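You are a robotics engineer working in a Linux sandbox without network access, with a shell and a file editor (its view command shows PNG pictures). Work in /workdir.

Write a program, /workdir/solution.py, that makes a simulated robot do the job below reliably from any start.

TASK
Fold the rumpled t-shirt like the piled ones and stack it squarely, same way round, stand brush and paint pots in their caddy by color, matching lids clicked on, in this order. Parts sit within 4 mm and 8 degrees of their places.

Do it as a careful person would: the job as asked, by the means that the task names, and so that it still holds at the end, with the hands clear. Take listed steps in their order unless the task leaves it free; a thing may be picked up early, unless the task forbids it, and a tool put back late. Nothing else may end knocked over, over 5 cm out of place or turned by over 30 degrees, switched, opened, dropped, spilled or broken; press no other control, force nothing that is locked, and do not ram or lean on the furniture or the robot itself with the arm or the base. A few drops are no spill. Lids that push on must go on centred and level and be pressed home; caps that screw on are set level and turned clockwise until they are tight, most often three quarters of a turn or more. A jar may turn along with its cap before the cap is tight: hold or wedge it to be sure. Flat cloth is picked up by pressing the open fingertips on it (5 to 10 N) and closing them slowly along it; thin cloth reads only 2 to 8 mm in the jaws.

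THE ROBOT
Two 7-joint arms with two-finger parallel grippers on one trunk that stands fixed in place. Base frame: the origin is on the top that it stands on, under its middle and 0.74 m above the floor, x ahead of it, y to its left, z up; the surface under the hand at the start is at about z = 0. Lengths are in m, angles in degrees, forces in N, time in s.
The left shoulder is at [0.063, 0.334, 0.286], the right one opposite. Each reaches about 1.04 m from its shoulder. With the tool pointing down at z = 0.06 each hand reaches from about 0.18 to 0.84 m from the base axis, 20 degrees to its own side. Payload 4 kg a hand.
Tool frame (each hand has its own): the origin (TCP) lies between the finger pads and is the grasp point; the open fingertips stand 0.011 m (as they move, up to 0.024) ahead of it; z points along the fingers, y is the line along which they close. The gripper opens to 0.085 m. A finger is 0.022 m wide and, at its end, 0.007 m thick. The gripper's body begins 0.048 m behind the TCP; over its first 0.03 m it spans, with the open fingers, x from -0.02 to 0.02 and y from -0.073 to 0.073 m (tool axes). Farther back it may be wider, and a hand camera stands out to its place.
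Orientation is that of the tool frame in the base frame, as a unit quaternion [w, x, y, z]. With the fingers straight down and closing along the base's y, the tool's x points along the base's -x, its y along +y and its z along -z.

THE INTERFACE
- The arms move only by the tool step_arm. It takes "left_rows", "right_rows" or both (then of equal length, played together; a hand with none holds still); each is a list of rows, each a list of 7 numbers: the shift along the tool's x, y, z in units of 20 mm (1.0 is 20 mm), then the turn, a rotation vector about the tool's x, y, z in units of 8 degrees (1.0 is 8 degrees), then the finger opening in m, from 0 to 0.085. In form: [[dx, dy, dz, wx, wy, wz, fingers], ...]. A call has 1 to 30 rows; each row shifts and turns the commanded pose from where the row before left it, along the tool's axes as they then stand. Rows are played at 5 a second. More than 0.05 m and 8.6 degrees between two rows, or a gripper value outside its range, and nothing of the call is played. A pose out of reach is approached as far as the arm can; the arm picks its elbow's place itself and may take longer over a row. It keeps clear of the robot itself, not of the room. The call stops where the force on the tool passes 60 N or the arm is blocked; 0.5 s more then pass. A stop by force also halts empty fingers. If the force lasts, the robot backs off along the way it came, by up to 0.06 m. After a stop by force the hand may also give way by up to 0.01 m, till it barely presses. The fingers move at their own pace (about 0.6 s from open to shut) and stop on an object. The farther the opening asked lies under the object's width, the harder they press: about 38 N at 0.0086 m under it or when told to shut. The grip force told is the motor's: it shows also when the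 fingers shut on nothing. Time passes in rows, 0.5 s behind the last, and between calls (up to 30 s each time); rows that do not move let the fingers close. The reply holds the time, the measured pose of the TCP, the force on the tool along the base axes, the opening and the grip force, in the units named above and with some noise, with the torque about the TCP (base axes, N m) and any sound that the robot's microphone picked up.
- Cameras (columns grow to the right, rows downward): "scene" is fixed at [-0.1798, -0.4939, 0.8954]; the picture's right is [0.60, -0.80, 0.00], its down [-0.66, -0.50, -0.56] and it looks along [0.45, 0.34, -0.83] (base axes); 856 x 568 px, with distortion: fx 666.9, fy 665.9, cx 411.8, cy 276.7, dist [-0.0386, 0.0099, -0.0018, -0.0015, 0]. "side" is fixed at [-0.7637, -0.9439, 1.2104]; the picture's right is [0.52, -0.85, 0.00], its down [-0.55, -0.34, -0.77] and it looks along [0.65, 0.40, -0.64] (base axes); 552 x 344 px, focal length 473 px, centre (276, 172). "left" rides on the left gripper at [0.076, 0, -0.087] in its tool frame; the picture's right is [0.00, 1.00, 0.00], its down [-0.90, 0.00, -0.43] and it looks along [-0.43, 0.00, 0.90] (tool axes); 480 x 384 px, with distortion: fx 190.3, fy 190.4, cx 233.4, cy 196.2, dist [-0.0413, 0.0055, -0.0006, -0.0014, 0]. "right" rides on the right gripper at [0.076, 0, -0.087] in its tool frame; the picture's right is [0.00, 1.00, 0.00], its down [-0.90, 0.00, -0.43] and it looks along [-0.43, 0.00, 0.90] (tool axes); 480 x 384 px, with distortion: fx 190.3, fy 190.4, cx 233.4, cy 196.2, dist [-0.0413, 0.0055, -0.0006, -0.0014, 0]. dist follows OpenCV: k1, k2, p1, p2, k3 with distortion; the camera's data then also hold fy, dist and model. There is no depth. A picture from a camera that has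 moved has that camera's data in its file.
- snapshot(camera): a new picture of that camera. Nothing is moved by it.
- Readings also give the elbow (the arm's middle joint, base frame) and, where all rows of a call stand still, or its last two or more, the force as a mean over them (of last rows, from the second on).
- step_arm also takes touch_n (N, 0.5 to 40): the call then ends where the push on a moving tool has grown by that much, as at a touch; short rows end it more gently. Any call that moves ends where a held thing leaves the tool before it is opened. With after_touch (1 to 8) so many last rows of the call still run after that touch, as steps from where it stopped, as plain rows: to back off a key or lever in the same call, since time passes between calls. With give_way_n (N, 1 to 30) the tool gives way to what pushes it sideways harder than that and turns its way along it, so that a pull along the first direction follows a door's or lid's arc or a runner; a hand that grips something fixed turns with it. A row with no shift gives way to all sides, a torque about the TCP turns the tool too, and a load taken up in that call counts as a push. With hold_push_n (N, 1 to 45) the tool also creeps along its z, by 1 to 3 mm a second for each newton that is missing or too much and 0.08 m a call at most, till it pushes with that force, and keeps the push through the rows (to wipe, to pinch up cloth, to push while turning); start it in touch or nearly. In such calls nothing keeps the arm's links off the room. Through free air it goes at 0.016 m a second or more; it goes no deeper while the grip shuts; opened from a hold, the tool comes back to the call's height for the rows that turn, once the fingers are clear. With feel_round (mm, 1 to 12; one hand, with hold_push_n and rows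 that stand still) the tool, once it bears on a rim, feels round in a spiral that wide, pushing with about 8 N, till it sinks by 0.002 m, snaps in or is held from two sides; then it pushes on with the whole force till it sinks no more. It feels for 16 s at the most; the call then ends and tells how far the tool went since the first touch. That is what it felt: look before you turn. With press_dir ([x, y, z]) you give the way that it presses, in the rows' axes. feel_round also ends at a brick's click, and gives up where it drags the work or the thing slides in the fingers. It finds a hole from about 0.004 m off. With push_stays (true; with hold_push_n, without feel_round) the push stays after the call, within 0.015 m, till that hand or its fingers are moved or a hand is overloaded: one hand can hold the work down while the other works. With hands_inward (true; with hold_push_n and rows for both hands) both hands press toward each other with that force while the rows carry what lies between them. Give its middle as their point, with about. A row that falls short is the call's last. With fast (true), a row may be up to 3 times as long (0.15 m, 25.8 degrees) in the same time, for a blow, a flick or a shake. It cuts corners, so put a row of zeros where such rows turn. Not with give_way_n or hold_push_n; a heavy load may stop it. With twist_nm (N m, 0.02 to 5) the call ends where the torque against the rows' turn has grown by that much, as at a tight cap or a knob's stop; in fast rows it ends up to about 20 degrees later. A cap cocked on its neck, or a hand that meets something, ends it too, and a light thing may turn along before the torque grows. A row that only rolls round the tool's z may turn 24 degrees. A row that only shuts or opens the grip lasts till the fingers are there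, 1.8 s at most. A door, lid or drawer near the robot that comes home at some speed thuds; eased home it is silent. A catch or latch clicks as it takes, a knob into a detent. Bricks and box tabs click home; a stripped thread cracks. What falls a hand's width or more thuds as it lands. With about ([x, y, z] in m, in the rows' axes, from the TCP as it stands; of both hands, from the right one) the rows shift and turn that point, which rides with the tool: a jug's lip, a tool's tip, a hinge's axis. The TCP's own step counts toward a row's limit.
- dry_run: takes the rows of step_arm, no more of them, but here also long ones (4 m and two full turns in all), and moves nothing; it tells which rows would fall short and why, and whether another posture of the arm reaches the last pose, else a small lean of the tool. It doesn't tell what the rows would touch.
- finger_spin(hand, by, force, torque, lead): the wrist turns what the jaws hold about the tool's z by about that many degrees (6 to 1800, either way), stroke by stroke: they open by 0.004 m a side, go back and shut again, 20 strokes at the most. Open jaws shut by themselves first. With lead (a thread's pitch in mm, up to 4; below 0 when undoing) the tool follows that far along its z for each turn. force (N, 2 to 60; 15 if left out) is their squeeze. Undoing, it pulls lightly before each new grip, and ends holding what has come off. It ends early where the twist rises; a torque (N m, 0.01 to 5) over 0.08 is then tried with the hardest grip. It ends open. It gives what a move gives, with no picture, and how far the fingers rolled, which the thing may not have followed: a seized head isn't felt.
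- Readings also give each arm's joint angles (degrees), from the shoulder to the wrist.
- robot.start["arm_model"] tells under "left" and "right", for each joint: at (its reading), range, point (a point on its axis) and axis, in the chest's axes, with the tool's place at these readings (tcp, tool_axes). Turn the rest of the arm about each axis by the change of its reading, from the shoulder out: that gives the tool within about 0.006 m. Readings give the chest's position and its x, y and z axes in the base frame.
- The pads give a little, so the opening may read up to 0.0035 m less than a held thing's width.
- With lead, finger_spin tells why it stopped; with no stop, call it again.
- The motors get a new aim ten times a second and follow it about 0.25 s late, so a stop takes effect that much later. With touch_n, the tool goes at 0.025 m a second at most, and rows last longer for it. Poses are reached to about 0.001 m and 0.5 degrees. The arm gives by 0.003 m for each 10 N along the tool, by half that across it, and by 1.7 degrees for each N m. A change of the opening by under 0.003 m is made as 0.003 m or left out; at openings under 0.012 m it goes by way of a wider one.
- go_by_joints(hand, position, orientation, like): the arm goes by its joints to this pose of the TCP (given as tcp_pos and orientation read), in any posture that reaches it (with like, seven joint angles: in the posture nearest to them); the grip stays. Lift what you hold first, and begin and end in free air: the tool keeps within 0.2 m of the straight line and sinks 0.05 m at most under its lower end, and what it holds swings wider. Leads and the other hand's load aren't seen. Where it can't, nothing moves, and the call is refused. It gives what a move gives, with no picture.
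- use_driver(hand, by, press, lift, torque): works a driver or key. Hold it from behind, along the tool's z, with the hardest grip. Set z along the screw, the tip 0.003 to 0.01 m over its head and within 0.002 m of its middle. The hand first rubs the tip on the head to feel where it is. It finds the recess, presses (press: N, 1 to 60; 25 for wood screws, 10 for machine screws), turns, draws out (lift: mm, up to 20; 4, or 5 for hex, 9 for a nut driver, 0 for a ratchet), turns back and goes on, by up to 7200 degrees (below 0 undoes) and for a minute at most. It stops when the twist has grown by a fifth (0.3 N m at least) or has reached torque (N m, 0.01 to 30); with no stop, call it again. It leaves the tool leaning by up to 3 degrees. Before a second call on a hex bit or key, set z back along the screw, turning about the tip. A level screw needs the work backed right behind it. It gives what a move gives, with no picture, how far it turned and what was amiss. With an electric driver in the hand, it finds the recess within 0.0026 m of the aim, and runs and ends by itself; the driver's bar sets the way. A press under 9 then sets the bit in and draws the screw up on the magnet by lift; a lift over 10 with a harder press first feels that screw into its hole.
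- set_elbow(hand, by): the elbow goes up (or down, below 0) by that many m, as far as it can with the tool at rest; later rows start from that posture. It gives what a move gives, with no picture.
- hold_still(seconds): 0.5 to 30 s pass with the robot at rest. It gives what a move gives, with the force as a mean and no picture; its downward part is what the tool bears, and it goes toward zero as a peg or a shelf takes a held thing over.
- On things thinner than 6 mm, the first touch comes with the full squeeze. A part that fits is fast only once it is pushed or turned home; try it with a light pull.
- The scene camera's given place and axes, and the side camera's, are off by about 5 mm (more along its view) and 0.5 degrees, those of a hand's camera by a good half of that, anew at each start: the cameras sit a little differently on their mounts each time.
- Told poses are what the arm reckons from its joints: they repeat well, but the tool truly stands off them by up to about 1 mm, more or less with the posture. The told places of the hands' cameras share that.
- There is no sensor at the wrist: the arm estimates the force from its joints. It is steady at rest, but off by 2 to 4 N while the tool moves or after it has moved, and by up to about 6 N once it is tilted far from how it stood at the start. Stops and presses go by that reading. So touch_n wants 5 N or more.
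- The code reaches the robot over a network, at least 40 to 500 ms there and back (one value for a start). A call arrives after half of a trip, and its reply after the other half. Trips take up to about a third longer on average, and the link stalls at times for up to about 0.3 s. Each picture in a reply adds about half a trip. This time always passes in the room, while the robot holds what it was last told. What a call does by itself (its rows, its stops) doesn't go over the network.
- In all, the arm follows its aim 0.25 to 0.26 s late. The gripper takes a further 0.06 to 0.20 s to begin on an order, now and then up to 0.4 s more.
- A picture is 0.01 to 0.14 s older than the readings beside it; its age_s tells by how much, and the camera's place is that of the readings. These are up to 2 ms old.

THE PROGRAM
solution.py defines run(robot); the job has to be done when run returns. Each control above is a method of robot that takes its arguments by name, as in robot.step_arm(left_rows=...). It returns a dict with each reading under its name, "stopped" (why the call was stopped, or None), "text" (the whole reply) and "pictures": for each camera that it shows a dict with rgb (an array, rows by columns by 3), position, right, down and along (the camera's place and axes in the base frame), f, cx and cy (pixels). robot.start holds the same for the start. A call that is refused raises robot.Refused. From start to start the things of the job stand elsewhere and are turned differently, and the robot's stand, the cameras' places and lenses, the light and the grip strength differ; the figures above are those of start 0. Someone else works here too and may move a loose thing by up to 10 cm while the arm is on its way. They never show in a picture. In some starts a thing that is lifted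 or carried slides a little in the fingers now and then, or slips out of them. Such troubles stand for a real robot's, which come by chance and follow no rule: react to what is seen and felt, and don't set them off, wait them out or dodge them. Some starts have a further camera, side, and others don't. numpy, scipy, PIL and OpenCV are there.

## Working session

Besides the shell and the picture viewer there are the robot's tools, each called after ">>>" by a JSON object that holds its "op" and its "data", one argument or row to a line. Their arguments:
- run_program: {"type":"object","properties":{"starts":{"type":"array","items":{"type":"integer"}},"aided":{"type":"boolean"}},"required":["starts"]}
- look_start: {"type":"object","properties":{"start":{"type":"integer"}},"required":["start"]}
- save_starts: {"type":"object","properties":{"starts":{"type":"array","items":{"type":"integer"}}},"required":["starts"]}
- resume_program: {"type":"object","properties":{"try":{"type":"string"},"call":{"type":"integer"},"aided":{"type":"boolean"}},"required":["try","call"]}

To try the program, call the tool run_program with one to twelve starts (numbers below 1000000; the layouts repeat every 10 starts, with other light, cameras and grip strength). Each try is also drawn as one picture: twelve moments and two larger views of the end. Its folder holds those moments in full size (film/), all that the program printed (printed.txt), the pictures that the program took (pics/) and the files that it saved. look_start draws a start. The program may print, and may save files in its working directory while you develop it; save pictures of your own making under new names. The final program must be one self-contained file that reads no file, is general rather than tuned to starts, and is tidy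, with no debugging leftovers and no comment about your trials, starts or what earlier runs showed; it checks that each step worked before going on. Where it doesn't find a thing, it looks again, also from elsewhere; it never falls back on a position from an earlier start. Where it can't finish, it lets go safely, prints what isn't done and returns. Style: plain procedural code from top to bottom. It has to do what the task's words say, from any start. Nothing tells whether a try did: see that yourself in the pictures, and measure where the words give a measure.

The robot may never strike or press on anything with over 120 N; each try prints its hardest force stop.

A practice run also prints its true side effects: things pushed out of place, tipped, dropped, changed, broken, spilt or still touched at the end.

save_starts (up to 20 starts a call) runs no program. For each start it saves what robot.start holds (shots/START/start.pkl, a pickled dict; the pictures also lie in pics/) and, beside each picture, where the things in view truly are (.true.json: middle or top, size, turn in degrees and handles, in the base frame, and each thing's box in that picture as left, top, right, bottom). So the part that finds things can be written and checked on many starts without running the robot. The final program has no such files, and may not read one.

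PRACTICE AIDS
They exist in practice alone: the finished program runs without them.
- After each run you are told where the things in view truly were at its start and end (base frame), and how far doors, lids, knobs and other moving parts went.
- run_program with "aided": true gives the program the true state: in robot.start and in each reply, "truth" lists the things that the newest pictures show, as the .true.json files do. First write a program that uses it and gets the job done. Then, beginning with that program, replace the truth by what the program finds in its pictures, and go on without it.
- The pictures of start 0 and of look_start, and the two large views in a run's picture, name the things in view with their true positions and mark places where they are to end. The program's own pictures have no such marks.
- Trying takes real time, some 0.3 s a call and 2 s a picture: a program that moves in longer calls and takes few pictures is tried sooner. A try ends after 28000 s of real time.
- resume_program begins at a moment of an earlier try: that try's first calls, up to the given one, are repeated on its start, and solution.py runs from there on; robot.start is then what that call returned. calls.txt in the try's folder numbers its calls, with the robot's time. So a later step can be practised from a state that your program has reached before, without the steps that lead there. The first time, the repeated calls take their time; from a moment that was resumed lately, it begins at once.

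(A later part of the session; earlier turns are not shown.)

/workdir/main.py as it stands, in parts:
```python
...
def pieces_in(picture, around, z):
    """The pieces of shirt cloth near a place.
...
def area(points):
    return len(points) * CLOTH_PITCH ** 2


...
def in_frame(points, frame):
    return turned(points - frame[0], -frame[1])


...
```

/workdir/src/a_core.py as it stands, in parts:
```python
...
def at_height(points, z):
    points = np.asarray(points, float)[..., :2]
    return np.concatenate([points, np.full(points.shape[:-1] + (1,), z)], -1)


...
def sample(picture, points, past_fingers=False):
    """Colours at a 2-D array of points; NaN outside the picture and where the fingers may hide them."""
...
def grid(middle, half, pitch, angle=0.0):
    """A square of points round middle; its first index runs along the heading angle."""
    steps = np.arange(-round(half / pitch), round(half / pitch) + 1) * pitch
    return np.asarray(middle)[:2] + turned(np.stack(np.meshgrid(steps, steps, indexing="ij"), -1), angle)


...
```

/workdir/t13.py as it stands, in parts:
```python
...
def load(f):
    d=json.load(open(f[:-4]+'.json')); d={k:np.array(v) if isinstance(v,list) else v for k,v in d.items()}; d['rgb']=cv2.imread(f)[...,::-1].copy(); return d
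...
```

```bash
cd /workdir; cat spy.py; cat shirt.py; cat full.py; cat devinit.py; cat solution.py | tail -20; grep -n "" runs/038_start83/log.txt | tail -60 | cut -c1-260
```

```text
"""dev only: log the robot's calls"""
import numpy as np, time, builtins, os
np.set_printoptions(precision=4, suppress=True, linewidth=220)
def log(*a):
    with open('log.txt','a') as f: builtins.print(*a,file=f)
def startno(): return int(os.getcwd().split('start')[-1].split('_')[0])
class Capped(Exception): pass
class Spy:
    cap=1e9
    def __init__(s,r): s.r=r; s.start=r.start; s.Refused=r.Refused; s.n=0; s.truth=r.start.get('truth'); s.t0=time.time()
    def __getattr__(s,name):
        f=getattr(s.r,name)
        def g(**k):
            try: r=f(**k)
            except s.Refused as e: log('REFUSED',name,e); raise
            s.n+=1
            if r.get('time_s',0)-s.start['time_s']>s.cap: raise Capped
            if r.get('truth'): s.truth=r['truth']
            if name=='snapshot': log(f'#{s.n} snap',k['camera']); return r
            if name=='dry_run': log(f'#{s.n} dry',r['text'][:150]); return r
            o={a:b for a,b in k.items() if 'rows' not in a and a not in('position','orientation','like','press_dir')}
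            hs=[h for h in('left','right') if h+'_rows' in k or k.get('hand')==h] or ['left','right']
            extra=[l.replace('hand out of reach, approached as far as the arm can','SHORT')[:200] for l in r['text'].split('\n') if not l.startswith(('left_','right_','chest','time_s','stop')) and 'allow a turn' not in l]
            log(f"#{s.n} t={r['time_s']} rt={time.time()-s.t0:.0f}",o or '',*[f"{h[0]}{r[h+'_tcp_pos']} F{r[h+'_wrist_force']} o={r[h+'_opening']}/{r[h+'_gripper_force']} q3={r[h+'_joint angles'][2]:.0f} ev={(r[h+'_elbow'][0]+r[h+'_elbow'][1])*.707:.2f}" for h in hs],'STOP '+r['stopped'].replace('the force on the tool changed by as much as was asked','touch').split(';')[0][:100] if r['stopped'] else '',extra or '')
            return r
        return g
    def thing(s,name):
        for t in s.truth or []:
            if t['name']==name: return t
def trace(M,*names):
    import functools
    for n in names:
        def mk(f,n):
            def g(*a,**k):
                r=f(*a,**k)
                sh=lambda x: '<pic>' if isinstance(x,dict) else f'<{x.shape}>' if isinstance(x,np.ndarray) and x.size>12 else '('+', '.join(map(sh,x))+')' if isinstance(x,(tuple,list)) else f'{x:.4f}' if isinstance(x,float) else str(x).replace('\n','')
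                log(n.upper(),*map(sh,a),'->',sh(r)); return r
            return g
        setattr(M,n,mk(getattr(M,n),n))
import sys; sys.path.insert(0,"/workdir")
from devinit import *
trace(M,'wall_in','frame_of','frame_of_pile','size_of','is_oblong','lies_well','fetch_back','pinch_crease','draw_onto_pile','hang_and_lay','hang_by_one')
def run(robot):
    robot=init(robot); robot.cap=CAP; VARY(startno())
    W=M.lies_well
    def w(pile):
        r=W(pile); robot.cap=1e9; oblique(robot,*frame_of_pile(pile),'o'); raise Capped
    M.lies_well=w
    try: M.fold_shirt(); log('DONE')
    except Capped: log('CAPPED')
    except RuntimeError as e: log('ERROR',e)
import sys; sys.path.insert(0,'/workdir')
import main as M, viz
from spy import *
trace(M,'wall_in','hem_of','frame_of','outline_of','is_oblong','stack_shirt','fetch_back','is_seated','after_slide')
def run(robot):
    robot=Spy(robot); viz.hook(M,robot)
    f=M.stack_shirt
    def g(*a):
        r=f(*a); p=robot.snapshot(camera='left')['pictures']['left']; M.cv2.imwrite('stack.png',p['rgb'][...,::-1]); return r
    M.stack_shirt=g
    M.run(robot)
import sys; sys.path.insert(0,'/workdir')
import main as M, viz
from main import *
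from spy import *
def init(robot,wall=None,opening=None):
    robot=Spy(robot); viz.hook(M,robot)
    job.update(robot=robot,readings=dict(robot.start),opening=opening or {h:OPEN for h in HANDS},mount={h:np.zeros(6) for h in HANDS},sounds=[],caddy=None,labels=None,seated=[],wall=wall)
    job['last seen']={}
    return robot
def shot(robot,cam,name):
    r=robot.snapshot(camera=cam); cv2.imwrite(name+'.png',r['pictures'][cam]['rgb'][...,::-1])
    t=robot.thing('purple t-shirt')
    if t: log('T',name,{k:t.get(k) for k in('centre','top_z','own_corners','neck','lies_open')})
    return r['pictures'][cam]
def oblique(robot,middle,angle,name):
    """two slanting close views of the pile"""
    ims=[]
    for yaw,z in ((angle-90,0.17),(angle,0.17)):
        p=way(middle+toward(yaw)*(-0.05),z=z,yaw=yaw,lean=(0,0),opening=OPEN); p[4:6]=reach_lean('left',p[:3])
        move('left',p); pic=look('left')
        c=project(pic,at_height(middle,0.05)).astype(int); im=np.pad(pic['rgb'],((150,150),(150,150),(0,0)))
        ims.append(im[c[1]+30:c[1]+270,c[0]+30:c[0]+270])
    cv2.imwrite(name+'.png',np.hstack(ims)[...,::-1])
def segd(a,b,c,d):
    t=np.linspace(0,1,25)[:,None]; P=a+(b-a)*t
    return min(distance_to_line(p,c,d) for p in P)
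def segs(h):
    p=pose_of(h); ax=tool_axes(p); w=p[:3]-ax[:,2]*WRIST_TO_TCP; e=np.array(job['readings'][h+'_elbow']); cam=p[:3]+ax@[0.076,0,-0.1]
    return {'up':(SHOULDER[h],e,0.048),'fore':(e,w,0.046),'hand':(w,p[:3]-ax[:,2]*0.08,0.046),'cam':(cam-ax[:,1]*0.02,cam+ax[:,1]*0.02,0.025),'base':(SHOULDER[h]*[1,1,0],SHOULDER[h],0.048)}
def clearance(tag=''):
    S={h:segs(h) for h in HANDS}; m=(np.array([0,0,0.1]),np.array([-0.2,0,0.9]))
    mast=min((segd(a,b,*m)-r-0.014,h[0]+k) for h in HANDS for k,(a,b,r) in S[h].items())
    arms=min((segd(a,b,c,d)-r-s,k+'-'+l) for k,(a,b,r) in S['left'].items() for l,(c,d,s) in S['right'].items())
    e=job['readings']['left_elbow']
    log('CLEAR',tag,'mast %.3f %s'%mast,'arms %.3f %s'%arms,'elbow v %.3f'%((e[0]+e[1])*.7071),'qL',np.round(job['readings']['left_joint angles']),'qR',np.round(job['readings']['right_joint angles']))
import sys; sys.path.insert(0,"/workdir")
from devinit import *
trace(M,'wall_in','frame_of','frame_of_pile','size_of','is_oblong','lies_well','fetch_back','pinch_crease','draw_onto_pile','hang_and_lay','hang_by_one')
def run(robot):
    robot=init(robot); robot.cap=CAP; VARY(startno())
    W=M.lies_well
    def w(pile):
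        r=W(pile); robot.cap=1e9; oblique(robot,*frame_of_pile(pile),'o'); raise Capped
    M.lies_well=w
    try: M.fold_shirt(); log('DONE')
    except Capped: log('CAPPED')
    except RuntimeError as e: log('ERROR',e)
CAP=215
def VARY(n):
    if n%2: M.HALF=(0.022,0.02,())
116:#70 t=183.5 rt=1383  l[-0.0922, 0.1804, 0.2784] F[-2.1, 5.3, -1.0] o=0.084/0.0 q3=-46 ev=0.34  ['left SHORT: row 1 (row 1: the arm would meet the other arm; short by 0.031 m and 1.0 degrees)']
117:#71 snap left
118:MAP 11
119:TRUTH {'centre': [-0.187, 0.051, 0.055], 'top_z': 0.078, 'lies_open': 0.26}
120:#72 t=187.2 rt=1387 {'hand': 'left'} l[-0.0933, 0.1801, 0.2809] F[-1.6, 4.0, 2.1] o=0.0847/0.3 q3=-4 ev=0.36  
121:REFUSED go_by_joints it found no way there; nothing moved
122:#73 t=188.0 rt=1390  l[-0.0897, 0.1791, 0.2811] F[-8.1, 9.0, 2.4] o=0.0852/1.5 q3=-4 ev=0.36  ['left SHORT: row 1 (row 1: the arm would meet the other arm; short by 0.02 m and 5.0 degrees)']
123:#74 t=188.8 rt=1390  l[-0.0845, 0.1812, 0.2815] F[-25.4, 24.7, 2.8] o=0.0852/1.8 q3=-6 ev=0.37  ['left SHORT: row 1 (row 1: the arm would meet the other arm; short by 0.013 m and 4.0 degrees)']
124:#75 snap left
125:MAP 12
126:TRUTH {'centre': [-0.187, 0.051, 0.055], 'top_z': 0.078, 'lies_open': 0.26}
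127:REFUSED go_by_joints it found no way there; nothing moved
128:#76 t=189.9 rt=1393  l[-0.0844, 0.1809, 0.2813] F[-25.5, 23.8, 2.1] o=0.0852/1.7 q3=-6 ev=0.37  ['left SHORT: row 1 (row 1: the arm would meet the other arm; short by 0.008 m and 2.0 degrees)']
129:REFUSED go_by_joints it found no way there; nothing moved
130:#77 t=190.8 rt=1396  l[-0.0841, 0.1813, 0.2814] F[-27.8, 25.8, 1.3] o=0.0852/1.4 q3=-5 ev=0.37  ['left SHORT: row 1 (row 1: the arm would meet the other arm; short by 0.026 m and 8.0 degrees)']
131:#78 t=191.5 rt=1397  l[-0.0841, 0.1811, 0.2814] F[-27.9, 25.6, 1.1] o=0.0852/2.0 q3=-6 ev=0.37  ['left SHORT: row 1 (row 1: the arm would meet the other arm; short by 0.037 m and 7.0 degrees)']
132:#79 snap left
133:MAP 13
134:TRUTH {'centre': [-0.187, 0.051, 0.055], 'top_z': 0.078, 'lies_open': 0.26}
135:REFUSED go_by_joints it found no way there; nothing moved
136:#80 t=192.7 rt=1399  l[-0.0841, 0.1811, 0.2814] F[-27.9, 25.7, 1.1] o=0.0852/2.0 q3=-6 ev=0.37  ['left SHORT: row 1 (row 1: the arm would meet the other arm; short by 0.012 m and 4.0 degrees)']
137:#81 t=193.5 rt=1400  l[-0.0841, 0.1811, 0.2814] F[-27.8, 25.6, 1.0] o=0.0852/2.5 q3=-6 ev=0.37  ['left SHORT: row 1 (row 1: the arm would meet the other arm; short by 0.034 m and 1.0 degrees)']
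138:#82 t=194.7 rt=1402  l[-0.0847, 0.1785, 0.2845] F[-28.4, 18.5, 8.3] o=0.0324/5.1 q3=-5 ev=0.37  ['left SHORT: row 1 (row 1: the arm would meet the other arm; short by 0.037 m and 1.0 degrees)']
139:PINCH {'left': array([-0.1655,  0.0769])} ({'left': np.float64(-41.628916431208694)},) False
140:#83 t=196.3 rt=1403  l[-0.0843, 0.1783, 0.2868] F[1.1, 1.3, 0.6] o=0.0305/0.0 q3=-5 ev=0.37 r[-0.1177, 0.0383, 0.1819] F[1.4, 0.9, 1.1] o=0.03/0.1 q3=-57 ev=0.07 STOP stopped in row 5 (right hand): the arm was blocked (hand on the other arm) ['left SHORT: 
141:HANG_BY_ONE [-0.1655  0.0769] 0.0400 -> False
142:FETCH_BACK <pic> -> None
143:#84 t=197.6 rt=1405  l[-0.0735, 0.1891, 0.2863] F[-12.5, 42.6, -6.2] o=0.0799/0.0 q3=-5 ev=0.39 r[-0.1191, 0.0414, 0.1837] F[-1.9, 4.6, 2.7] o=0.03/0.1 q3=-58 ev=0.06  ['left SHORT: row 1 (row 1: the arm would meet the other arm; short by 0.008 m and 1.0 d
144:#85 t=198.4 rt=1407  r[-0.1191, 0.0415, 0.1838] F[-1.8, 4.7, 2.8] o=0.03/0.2 q3=-58 ev=0.06  ["right SHORT: row 1 (row 1: the arm would meet the robot's body; short by 0.038 m and 7.0 degrees)"]
145:#86 t=199.1 rt=1409  l[-0.073, 0.1889, 0.2863] F[-12.9, 42.5, -6.3] o=0.0804/0.0 q3=-5 ev=0.39  ['left SHORT: row 1 (row 1: the arm would meet the other arm; short by 0.038 m and 6.0 degrees)']
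146:#87 snap left
147:#88 t=200.4 rt=1412 {'hand': 'right', 'by': 0.2} r[-0.119, 0.0415, 0.1838] F[-2.4, 4.9, 2.2] o=0.03/0.0 q3=-49 ev=0.03  ['right SHORT: row 1']
148:#89 t=201.2 rt=1413 {'hand': 'right', 'by': 0.2} r[-0.119, 0.0415, 0.1838] F[-2.4, 4.9, 2.3] o=0.03/0.0 q3=-49 ev=0.03  ['right SHORT: row 1']
149:MAP 14
150:TRUTH {'centre': [-0.187, 0.051, 0.055], 'top_z': 0.078, 'lies_open': 0.26}
151:#90 t=202.2 rt=1414  l[-0.0731, 0.1889, 0.2862] F[-13.0, 42.6, -6.6] o=0.0804/0.1 q3=-5 ev=0.39 r[-0.119, 0.0415, 0.1838] F[-2.4, 4.9, 2.2] o=0.03/0.1 q3=-49 ev=0.03  ['left SHORT: row 1 (row 1: the arm would meet the other arm; short by 0.023 m and 5.0 de
152:#91 t=203.0 rt=1416  r[-0.119, 0.0415, 0.1838] F[-2.4, 4.9, 2.3] o=0.03/0.0 q3=-49 ev=0.03  ["right SHORT: row 1 (row 1: the arm would meet the robot's body; short by 0.038 m and 7.0 degrees)"]
153:#92 t=203.8 rt=1417  l[-0.0731, 0.1889, 0.2862] F[-13.0, 42.6, -6.6] o=0.0804/0.0 q3=-5 ev=0.39  ['left SHORT: row 1 (row 1: the arm would meet the other arm; short by 0.036 m and 7.0 degrees)']
154:#93 snap left
155:#94 t=204.8 rt=1419 {'hand': 'right', 'by': 0.2} r[-0.119, 0.0415, 0.1838] F[-2.4, 4.9, 2.3] o=0.03/0.0 q3=-49 ev=0.03  ['right SHORT: row 1']
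156:#95 t=205.6 rt=1420 {'hand': 'right', 'by': 0.2} r[-0.119, 0.0415, 0.1838] F[-2.4, 4.8, 2.3] o=0.03/0.1 q3=-49 ev=0.03  ['right SHORT: row 1']
157:MAP 15
158:TRUTH {'centre': [-0.187, 0.051, 0.055], 'top_z': 0.078, 'lies_open': 0.26}
159:#96 t=206.4 rt=1422  l[-0.0731, 0.1889, 0.2863] F[-0.5, 0.3, 0.3] o=0.0852/0.0 q3=-6 ev=0.39 r[-0.1191, 0.0414, 0.1835] F[-1.3, 2.1, 1.5] o=0.03/0.1 q3=-49 ev=0.03 STOP stopped in row 1 (right hand): the arm was blocked (hand on the other arm) ['left SHORT
160:#97 t=207.2 rt=1424  r[-0.1191, 0.0415, 0.1836] F[-1.5, 1.6, 1.2] o=0.03/0.1 q3=-48 ev=0.03  ["right SHORT: row 1 (row 1: the arm would meet the robot's body; short by 0.038 m and 7.0 degrees)"]
161:#98 t=208.2 rt=1426  l[-0.0703, 0.1907, 0.2908] F[-24.4, 32.3, -2.4] o=0.0833/0.1 q3=-5 ev=0.39  ['left SHORT: row 1 (row 1: the arm would meet the other arm; short by 0.004 m and 1.0 degrees)']
162:#99 snap left
163:#100 t=209.5 rt=1428 {'hand': 'right', 'by': 0.2} r[-0.1198, 0.0466, 0.1857] F[-5.3, 6.1, 1.8] o=0.03/0.2 q3=-36 ev=-0.00  ['right SHORT: row 1']
164:#101 t=210.4 rt=1429 {'hand': 'right', 'by': 0.2} r[-0.1198, 0.0465, 0.1856] F[-5.1, 6.0, 1.7] o=0.03/0.2 q3=-36 ev=-0.00  ['right SHORT: row 1']
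165:MAP 16
166:TRUTH {'centre': [-0.187, 0.051, 0.055], 'top_z': 0.078, 'lies_open': 0.26}
167:#102 t=211.3 rt=1431  l[-0.0698, 0.1905, 0.2907] F[-24.3, 32.5, -2.9] o=0.0833/0.1 q3=-5 ev=0.39 r[-0.1198, 0.0466, 0.1856] F[-5.2, 6.0, 1.7] o=0.03/0.1 q3=-36 ev=-0.00  ['left SHORT: row 1 (row 1: the arm would meet the other arm; short by 0.02 m and 5.0 
168:#103 t=212.0 rt=1432  r[-0.1198, 0.0466, 0.1856] F[-5.2, 6.1, 1.8] o=0.03/0.1 q3=-36 ev=-0.00  ["right SHORT: row 1 (row 1: the arm would meet the robot's body; short by 0.038 m and 7.0 degrees)"]
169:#104 t=212.8 rt=1433  l[-0.0698, 0.1905, 0.2907] F[-24.2, 32.4, -3.0] o=0.0833/0.1 q3=-5 ev=0.39  ['left SHORT: row 1 (row 1: the arm would meet the other arm; short by 0.031 m and 7.0 degrees)']
170:#105 snap left
171:#106 t=213.8 rt=1435 {'hand': 'right', 'by': 0.2} r[-0.1198, 0.0466, 0.1857] F[-5.2, 6.1, 1.7] o=0.03/0.0 q3=-36 ev=-0.00  ['right SHORT: row 1']
172:#107 t=214.7 rt=1436 {'hand': 'right', 'by': 0.2} r[-0.1198, 0.0466, 0.1856] F[-5.2, 6.1, 1.8] o=0.03/0.1 q3=-36 ev=-0.00  ['right SHORT: row 1']
173:MAP 17
174:TRUTH {'centre': [-0.187, 0.051, 0.055], 'top_z': 0.078, 'lies_open': 0.26}
175:ERROR the shirt is not to be seen
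```

```bash
cd /workdir; grep -n "" runs/038_start83/log.txt | sed -n 88,116p | cut -c1-420; echo; grep -n "" runs/038_start83/calls.txt | sed -n 55,72p | cut -c1-200; cat viz.py; cat t15.py
```

```text
88:#51 t=142.0 rt=1167 {'hand': 'left'} l[0.2616, 0.2397, 0.2801] F[0.3, -0.2, -0.7] o=0.0852/0.1 q3=2 ev=0.26  
89:#52 t=145.2 rt=1171  l[0.228, 0.2558, 0.3009] F[1.9, 0.8, -1.5] o=0.0852/0.0 q3=-10 ev=0.21  
90:#53 t=148.7 rt=1175  l[0.3399, -0.1303, 0.4014] F[1.2, 2.0, -0.8] o=0.0852/0.1 q3=-35 ev=0.28 r[0.4971, -0.3232, 0.3006] F[-0.2, 0.2, 1.9] o=0.03/0.2 q3=-28 ev=-0.13  
91:#54 snap left
92:#55 t=150.1 rt=1177 {'hand': 'left', 'by': 0.2} l[0.3403, -0.1308, 0.4014] F[1.0, 0.3, -0.8] o=0.0852/0.0 q3=-25 ev=0.27  ['left SHORT: row 1']
93:#56 t=151.6 rt=1179 {'hand': 'left', 'by': 0.2} l[0.3401, -0.1308, 0.4014] F[-0.1, 1.1, 0.0] o=0.0852/0.1 q3=-5 ev=0.24  ['left SHORT: row 1']
94:#57 t=152.5 rt=1180 {'hand': 'right', 'by': 0.2} r[0.4971, -0.3232, 0.3006] F[-0.1, 0.2, 1.9] o=0.03/0.1 q3=-28 ev=-0.13  ['right SHORT: row 1']
95:#58 t=153.3 rt=1181 {'hand': 'right', 'by': 0.2} r[0.4971, -0.3232, 0.3006] F[-0.2, 0.2, 1.9] o=0.03/0.1 q3=-28 ev=-0.13  ['right SHORT: row 1']
96:MAP 10
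97:TRUTH {'centre': [0.35, -0.118, 0.016], 'top_z': 0.055, 'lies_open': 0.25}
98:#59 t=158.2 rt=1188  l[0.3448, -0.0265, 0.0408] F[1.3, 0.7, -0.9] o=0.0403/0.1 q3=-7 ev=0.27 r[0.4388, -0.118, 0.0393] F[0.0, 0.9, 1.6] o=0.0401/0.1 q3=-52 ev=-0.00  
99:#60 t=160.1 rt=1207  l[0.3453, -0.0308, 0.0315] F[-0.2, -1.4, 11.6] o=0.0077/27.7 q3=-6 ev=0.27 r[0.4407, -0.1184, 0.0307] F[-3.8, 0.1, 13.7] o=0.0077/27.5 q3=-51 ev=-0.00  
100:PINCH {'left': array([ 0.3488, -0.0316]), 'right': array([ 0.4361, -0.114 ])} ({'left': np.float64(-37.36264453861625), 'right': np.float64(316.6373554613838)}, 0.04, {'left': array([10.1783, -9.6126]), 'right': array([-10.1783,   9.6126])}) True
101:#61 t=163.8 rt=1238  l[0.2489, -0.129, 0.2686] F[1.0, 0.1, -0.5] o=0.0072/27.7 q3=-21 ev=0.25 r[0.3436, -0.2197, 0.2701] F[0.2, 1.4, -0.2] o=0.0072/28.0 q3=-83 ev=-0.21  
102:PINCH_CREASE ([ 0.4117 -0.0644], -136.7899) <pic> -> True
103:FRAME_OF_PILE <pic> -> ([-0.1655  0.0769], 40.7321)
104:SIZE_OF <pic> ([ 0.4117 -0.0644], -136.7899) -> [0.1783 0.1704]
105:#62 t=168.8 rt=1279  l[-0.1117, 0.2119, 0.2769] F[1.8, -0.4, -0.4] o=0.0072/27.6 q3=-82 ev=0.32 r[-0.0205, 0.1191, 0.2762] F[-1.1, 1.1, 2.6] o=0.0072/27.6 q3=-55 ev=0.01  
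106:#63 t=173.8 rt=1347  l[-0.2643, 0.0843, 0.0799] F[1.2, -1.3, 1.6] o=0.0067/28.3 q3=-120 ev=0.12 r[-0.1716, -0.0064, 0.0762] F[-1.3, 0.5, 6.5] o=0.0072/28.3 q3=-51 ev=0.10  
107:#64 t=176.7 rt=1372  l[-0.2015, 0.1389, 0.1914] F[-1.3, 0.4, -0.3] o=0.0348/0.1 q3=-105 ev=0.23 r[-0.1199, 0.0361, 0.1832] F[0.0, -1.4, 1.3] o=0.0353/0.1 q3=-57 ev=0.06  ["right SHORT: row 11 (row 11: the arm would meet the robot's body; short by 0.014 m and 2.0 degrees)"]
108:#65 t=177.5 rt=1374  r[-0.1202, 0.036, 0.1831] F[-0.1, -1.3, 1.3] o=0.0353/0.0 q3=-57 ev=0.06  ["right SHORT: row 1 (row 1: the arm would meet the robot's body; short by 0.037 m and 4.0 degrees)"]
109:DRAW_ONTO_PILE ([-0.1655  0.0769], 40.7321) 0.1783 -> False
110:#66 t=178.8 rt=1376  l[-0.2018, 0.1387, 0.1964] F[0.2, 0.3, -2.3] o=0.03/0.1 q3=-105 ev=0.23 r[-0.1202, 0.036, 0.1831] F[0.0, -1.4, 1.3] o=0.03/0.1 q3=-57 ev=0.06  ["right SHORT: row 3 (row 3: the arm would meet the robot's body; short by 0.003 m and 0.0 degrees)"]
111:#67 t=179.6 rt=1378  r[-0.1202, 0.036, 0.1831] F[0.0, -1.3, 1.3] o=0.03/0.1 q3=-57 ev=0.06  ["right SHORT: row 1 (row 1: the arm would meet the robot's body; short by 0.035 m and 3.0 degrees)"]
112:#68 t=180.4 rt=1379  r[-0.1202, 0.036, 0.1831] F[-0.1, -1.3, 1.3] o=0.03/0.1 q3=-57 ev=0.06  ["right SHORT: row 1 (row 1: the arm would meet the robot's body; short by 0.038 m and 7.0 degrees)"]
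113:FRAME_OF_PILE <pic> -> ([-0.1655  0.0769], 40.7321)
114:REFUSED go_by_joints it found no way there; nothing moved
115:#69 t=182.2 rt=1381  l[-0.0929, 0.179, 0.2792] F[-2.9, 0.6, -1.3] o=0.03/0.4 q3=-46 ev=0.34  
116:#70 t=183.5 rt=1383  l[-0.0922, 0.1804, 0.2784] F[-2.1, 5.3, -1.0] o=0.084/0.0 q3=-46 ev=0.34  ['left SHORT: row 1 (row 1: the arm would meet the other arm; short by 0.031 m and 1.0 degrees)']

55:55 150.1 s set_elbow
56:56 151.6 s set_elbow
57:57 152.5 s set_elbow
58:58 153.3 s set_elbow
59:59 158.2 s step_arm
60:60 160.1 s step_arm
61:61 163.8 s step_arm
62:62 168.8 s step_arm
63:63 173.8 s step_arm
64:64 176.7 s step_arm
65:65 177.5 s step_arm
66:66 178.8 s step_arm
67:67 179.6 s step_arm
68:68 180.4 s step_arm
69:69 182.2 s step_arm
70:70 183.5 s step_arm
71:71 183.6 s snapshot
72:72 187.2 s go_by_joints
"""dev only: save top views of what the program sees"""
import numpy as np, cv2, os
from spy import log
S={'n':0,'im':None}
def px(p):
    q=(np.asarray(p)[...,:2]-S['c']); r=np.array([.7071,-.7071]); u=np.array([.7071,.7071])
    return np.stack([S['w']/2+q@r/S['res'],S['h']/2-q@u/S['res']],-1).round().astype(int)
def flush():
    if S['im'] is not None: cv2.imwrite(f"m{S['n']:02d}.png",S['im'][...,::-1])
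def top(M,pic,c,pieces=(),w=400,h=340,res=0.0016,z=0.004):
    S.update(n=S['n']+1,c=np.array(c[:2]),w=w,h=h,res=res)
    a=(np.arange(w)-w/2)*res; b=(h/2-np.arange(h))*res
    P=S['c']+a[None,:,None]*np.array([.7071,-.7071])+b[:,None,None]*np.array([.7071,.7071])
    im=np.nan_to_num(M.sample(pic,M.at_height(P,z),True)).clip(0,255); im=(im*min(1.6,170/np.median(im))).clip(0,255).astype(np.uint8).copy()
    for pc in pieces:
        m=np.zeros((h,w),np.uint8); q=px(pc['points']); k=(q>=0).all(1)&(q[:,0]<w)&(q[:,1]<h); m[q[k,1],q[k,0]]=1
        m=cv2.morphologyEx(m,cv2.MORPH_CLOSE,np.ones((5,5)))
        q=px(pc['creases']); k=(q>=0).all(1)&(q[:,0]<w)&(q[:,1]<h); im[q[k,1],q[k,0]]=(255,255,255)
        cv2.drawContours(im,cv2.findContours(m,cv2.RETR_EXTERNAL,cv2.CHAIN_APPROX_NONE)[0],-1,(0,255,0) if pc['whole'] else (255,0,0),1)
    S['im']=im; flush(); log('MAP',S['n'])
def mark(p,col=(255,255,0),t=None):
    if S['im'] is None: return
    cv2.drawMarker(S['im'],tuple(map(int,px(p))),col,cv2.MARKER_CROSS,9,1)
    if t: cv2.putText(S['im'],t,tuple(map(int,px(p)+[4,-4])),0,0.4,col,1)
    flush()
def hook(M,robot):
    f=M.pieces_in
    def g(pic,around,z):
        pics=[pic]; r=f(pic,around,z); small=bool(r) and np.ptp(max(r,key=lambda p:len(p['points']))['points'],axis=0).max()<0.3 and pics[-1]['position'][2]<0.42
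        top(M,pics[-1],around,r,z=z,res=0.001 if small else 0.0016)
        t=robot.thing('purple t-shirt')
        if t and 'own_corners' in t:
            for n,p in zip(('H','h','S','s','N'),t['own_corners']+[t['neck']]): mark(p,(0,255,255),n)
            log('TRUTH',{k:v for k,v in t.items() if k in('centre','top_z','lies_open','size')})
        return r
    M.pieces_in=g
    p=M.pinch
    def q(places,*a,**k):
        for h in places: mark(places[h],t=h[0].upper())
        r=p(places,*a,**k); log('PINCH',places,a,r); return r
    M.pinch=q
# smoke test with a fake robot that just integrates rows
import main as M, numpy as np
from main import *
calls=[]
M.play=lambda *s,**k:(calls.append(s),True)[1]
M.move=lambda *s,**k:True
job['wall']=(0.52,45)
print(draw_onto_pile((np.array([-0.16,0.075]),42.),0.195))
np.set_printoptions(precision=3,suppress=True)
for st in calls[-1]: print(st['left'],st['right'])
```

```bash
cd /workdir; cat t13.py; for s in 82 85 88; do echo == $s; ls runs/038_start$s | tr '\n' ' '; ls runs/038_start$s/pics | tail -4; grep -E "FRAME_OF_PILE|SIZE_OF|LIES|DRAW|^T " runs/038_start$s/log.txt | tail -7; done; cat mont.py
```

```text
import sys,glob,json,cv2,numpy as np
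from main import *
def load(f):
    d=json.load(open(f[:-4]+'.json')); d={k:np.array(v) if isinstance(v,list) else v for k,v in d.items()}; d['rgb']=cv2.imread(f)[...,::-1].copy(); return d
if __name__=='__main__':
  for run in sys.argv[1:]:
    for f in sorted(glob.glob(f'runs/{run}/pics/*left.png'))[3:9]:
        p=load(f); ps=pieces_in(p,p['position'][:2],0.004)
        if not ps: continue
        s=max(ps,key=lambda q:len(q['points'])); P=s['points']; l,a,c=hem_of(P); fr=frame_of(P,a,c); al,ac=in_frame(P,fr).T
        print(run,f[-14:],'like %.3f area %.4f len %.3f %.3f reach %.3f %.3f print %.4f dir %.1f'%(l,area(P),al.min(),al.max(),ac.max(),-ac.min(),area(s['print']),fr[1]))
== 82
calls.txt film film.png log.txt m01.png m02.png m03.png m04.png m05.png m06.png m07.png m08.png m09.png m10.png m11.png o.png pics printed.txt solution.py 095_left.json
095_left.png
098_left.json
098_left.png
SIZE_OF <pic> ([ 0.3775 -0.1022], -136.8087) -> [0.1928 0.1784]
SIZE_OF <pic> ([ 0.3775 -0.1022], -136.8087) -> [0.1928 0.1784]
FRAME_OF_PILE <pic> -> ([-0.0974  0.2145], 24.8637)
SIZE_OF <pic> ([ 0.3775 -0.1022], -136.8087) -> [0.1911 0.1782]
DRAW_ONTO_PILE ([-0.0974  0.2145], 24.8637) 0.1911 -> True
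FRAME_OF_PILE <pic> -> ([-0.0974  0.2145], 24.8637)
LIES_WELL <pic> -> False
== 85
calls.txt film film.png log.txt m01.png m02.png m03.png m04.png m05.png m06.png m07.png m08.png m09.png m10.png m11.png o.png pics printed.txt solution.py 091_left.json
091_left.png
094_left.json
094_left.png
SIZE_OF <pic> ([ 0.4453 -0.0281], -132.4792) -> [0.1954 0.178 ]
SIZE_OF <pic> ([ 0.4453 -0.0281], -132.4792) -> [0.1954 0.178 ]
FRAME_OF_PILE <pic> -> ([-0.0949  0.1976], 20.8545)
SIZE_OF <pic> ([ 0.4453 -0.0281], -132.4792) -> [0.1958 0.1783]
DRAW_ONTO_PILE ([-0.0949  0.1976], 20.8545) 0.1958 -> True
FRAME_OF_PILE <pic> -> ([-0.0949  0.1976], 20.8545)
LIES_WELL <pic> -> True
== 88
calls.txt film film.png log.txt m01.png m02.png m03.png m04.png m05.png m06.png m07.png m08.png m09.png m10.png m11.png o.png pics printed.txt solution.py 091_left.json
091_left.png
094_left.json
094_left.png
SIZE_OF <pic> ([ 0.4524 -0.0254], -136.9749) -> [0.1964 0.1686]
SIZE_OF <pic> ([ 0.4524 -0.0254], -136.9749) -> [0.1964 0.1686]
FRAME_OF_PILE <pic> -> ([-0.1052  0.1843], 57.5288)
SIZE_OF <pic> ([ 0.4524 -0.0254], -136.9749) -> [0.1939 0.1684]
DRAW_ONTO_PILE ([-0.1052  0.1843], 57.5288) 0.1939 -> True
FRAME_OF_PILE <pic> -> ([-0.1052  0.1843], 57.5288)
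LIES_WELL <pic> -> True
import sys,glob,cv2,numpy as np
# usage: mont.py out cols height files...
out,cols,H=sys.argv[1],int(sys.argv[2]),int(sys.argv[3])
ims=[]
for f in sys.argv[4:]:
    im=cv2.imread(f); im=cv2.resize(im,(int(im.shape[1]*H/im.shape[0]),H),interpolation=cv2.INTER_AREA if H<im.shape[0] else cv2.INTER_CUBIC)
    cv2.putText(im,f.split('/')[-1][:-4],(3,14),0,0.5,(0,255,255),1); ims.append(im)
rows=[np.hstack(ims[i:i+cols]) for i in range(0,len(ims),cols)]
W=max(r.shape[1] for r in rows)
cv2.imwrite(out,np.vstack([np.pad(r,((0,0),(0,W-r.shape[1]),(0,0))) for r in rows]))
```

```bash
cd /workdir; cat > stackview.py <<'EOF'
# usage: stackview.py out run...   top views of pile (before) and stack (after) in the pile's frame
import sys,re,glob,cv2,numpy as np
from t13 import *
rows=[]
for run in sys.argv[2:]:
    log=open(f'runs/{run}/log.txt').read()
    m=re.findall(r'FRAME_OF_PILE <pic> -> \(\[ *(\S+) +(\S+?) *\], (\S+)\)',log)[-1]; fr=(np.array([float(m[0]),float(m[1])]),float(m[2]))
    fs=[f for f in sorted(glob.glob(f'runs/{run}/pics/*left.png')) if load(f)['position'][0]<0.02 and load(f)['position'][2]>0.33]
    ims=[]
    for f,z in ((fs[0],0.032),(fs[-1],0.052)):
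        p=load(f); P=grid(fr[0],0.15,0.001,fr[1])[::-1,::-1]
        im=np.nan_to_num(sample(p,at_height(P,z),True)); im=(im*min(2,150/np.median(im))).clip(0,255).astype(np.uint8).copy()
        cv2.rectangle(im,(150-90,150-100),(150+90,150+100),(255,255,0),1)
        st=max(pieces_in(p,fr[0],z),key=lambda q:len(q['points'])); o=in_frame(st['points'],fr)
        print(run,f[-12:],o.min(0).round(3),o.max(0).round(3),'print',round(area(st['print']),4),'creases',round(area(st['creases']),5))
        ims.append(im)
    rows.append(np.vstack(ims))
cv2.imwrite(sys.argv[1],np.hstack(rows)[...,::-1])
EOF
python stackview.py v/a.png 038_start82 038_start85 038_start88 037_start77
```

```text
038_start82 069_left.png [-0.094 -0.087] [0.089 0.083] print 0.0034 creases 7e-05
038_start82 093_left.png [-0.118 -0.088] [0.087 0.087] print 0.0035 creases 0.00023
038_start85 063_left.png [-0.093 -0.088] [0.093 0.086] print 0.0036 creases 0.0001
038_start85 089_left.png [-0.109 -0.084] [0.089 0.103] print 0.0037 creases 0.00035
038_start88 063_left.png [-0.093 -0.088] [0.09  0.087] print 0.0033 creases 0.00023
038_start88 089_left.png [-0.112 -0.081] [0.102 0.089] print 0.0038 creases 0.00016Traceback (most recent call last):
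  File "/workdir/stackview.py", line 7, in <module>
    m=re.findall(r'FRAME_OF_PILE <pic> -> \(\[ *(\S+) +(\S+?) *\], (\S+)\)',log)[-1]; fr=(np.array([float(m[0]),float(m[1])]),float(m[2]))
      ~~~~~~~~~~~~~~~~~~~~~~~~~~~~~~~~~~~~~~~~~~~~~~~~~~~~~~~~~~~~~~~~~~~~~~~~~~^^^^
IndexError: list index out of range
```

View /workdir/v/a.png

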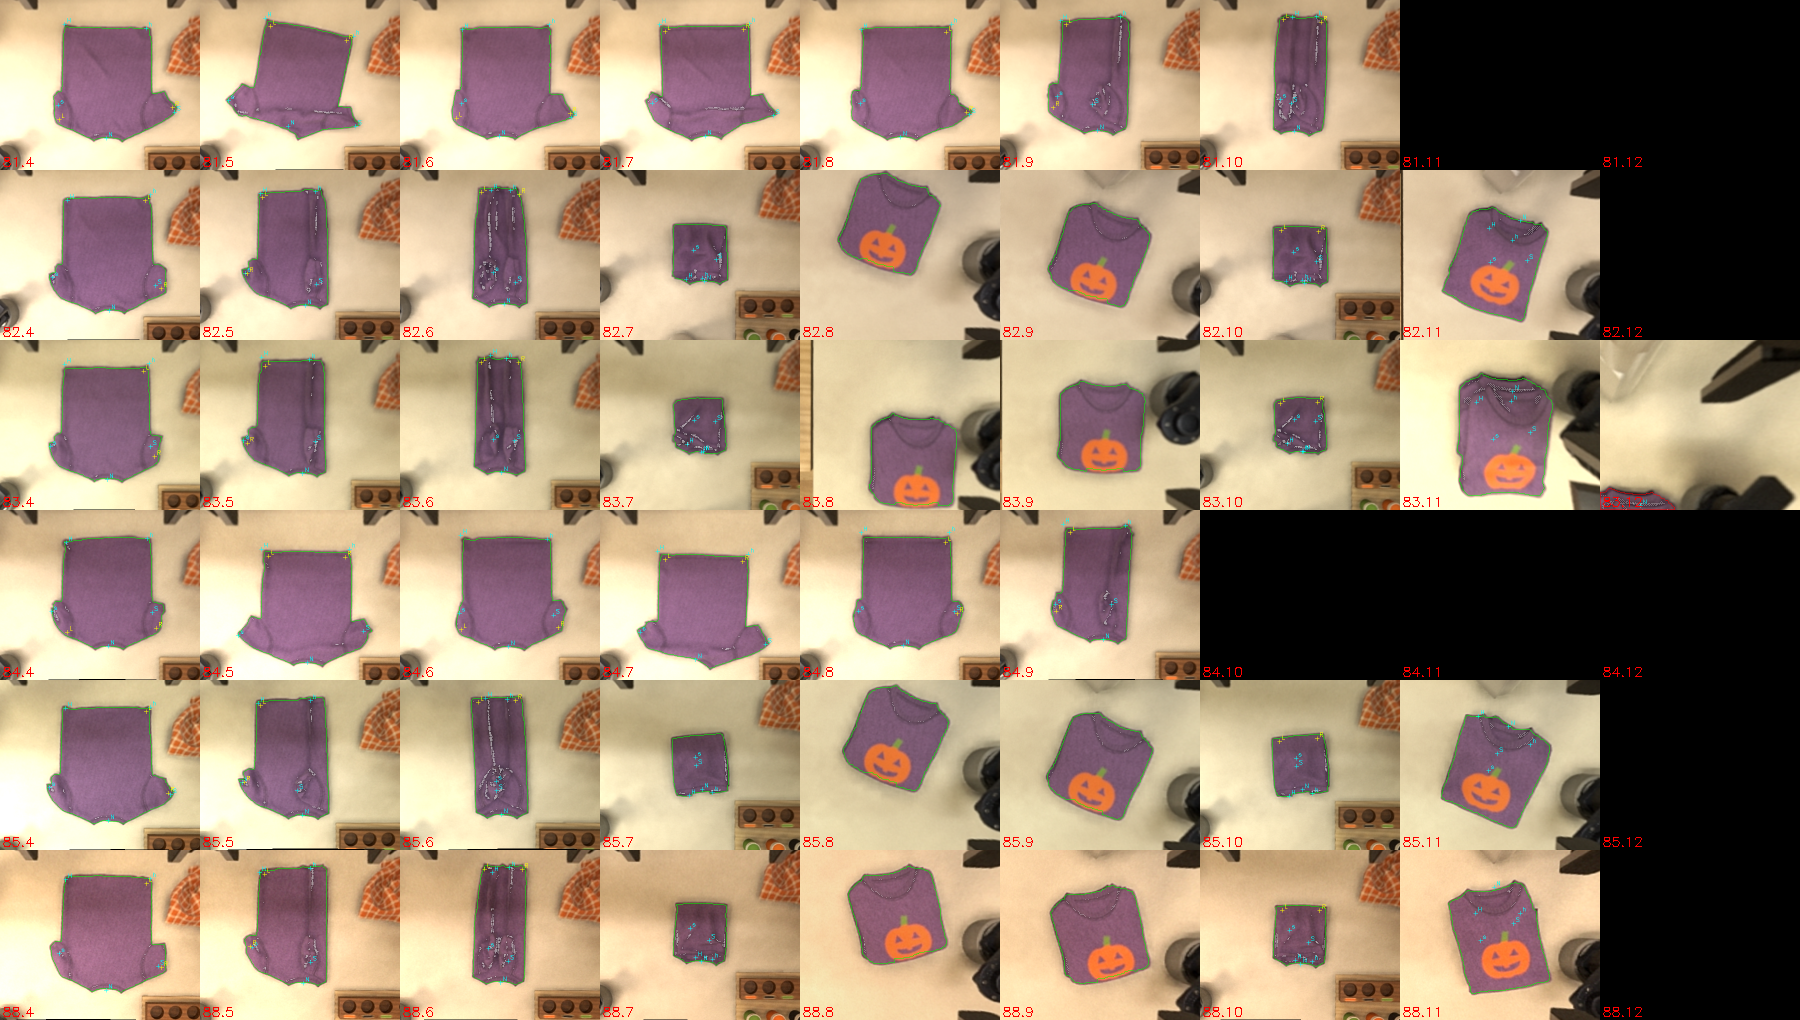

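```bash
cd /workdir; python stackview.py v/a.png 038_start82 038_start85 038_start88; python mont.py v/b.png 3 240 runs/038_start8[258]/o.png; python - <<'EOF'
import cv2,numpy as np
a=cv2.imread('/workdir/v/a.png'); b=cv2.imread('/workdir/v/b.png'); W=max(a.shape[1],b.shape[1])
cv2.imwrite('/workdir/v/a.png',np.vstack([np.pad(x,((0,0),(0,W-x.shape[1]),(0,0))) for x in (a,b)]))
EOF
```

```text
038_start82 069_left.png [-0.094 -0.087] [0.089 0.083] print 0.0034 creases 7e-05
038_start82 093_left.png [-0.118 -0.088] [0.087 0.087] print 0.0035 creases 0.00023
038_start85 063_left.png [-0.093 -0.088] [0.093 0.086] print 0.0036 creases 0.0001
038_start85 089_left.png [-0.109 -0.084] [0.089 0.103] print 0.0037 creases 0.00035
038_start88 063_left.png [-0.093 -0.088] [0.09  0.087] print 0.0033 creases 0.00023
038_start88 089_left.png [-0.112 -0.081] [0.102 0.089] print 0.0038 creases 0.00016
```

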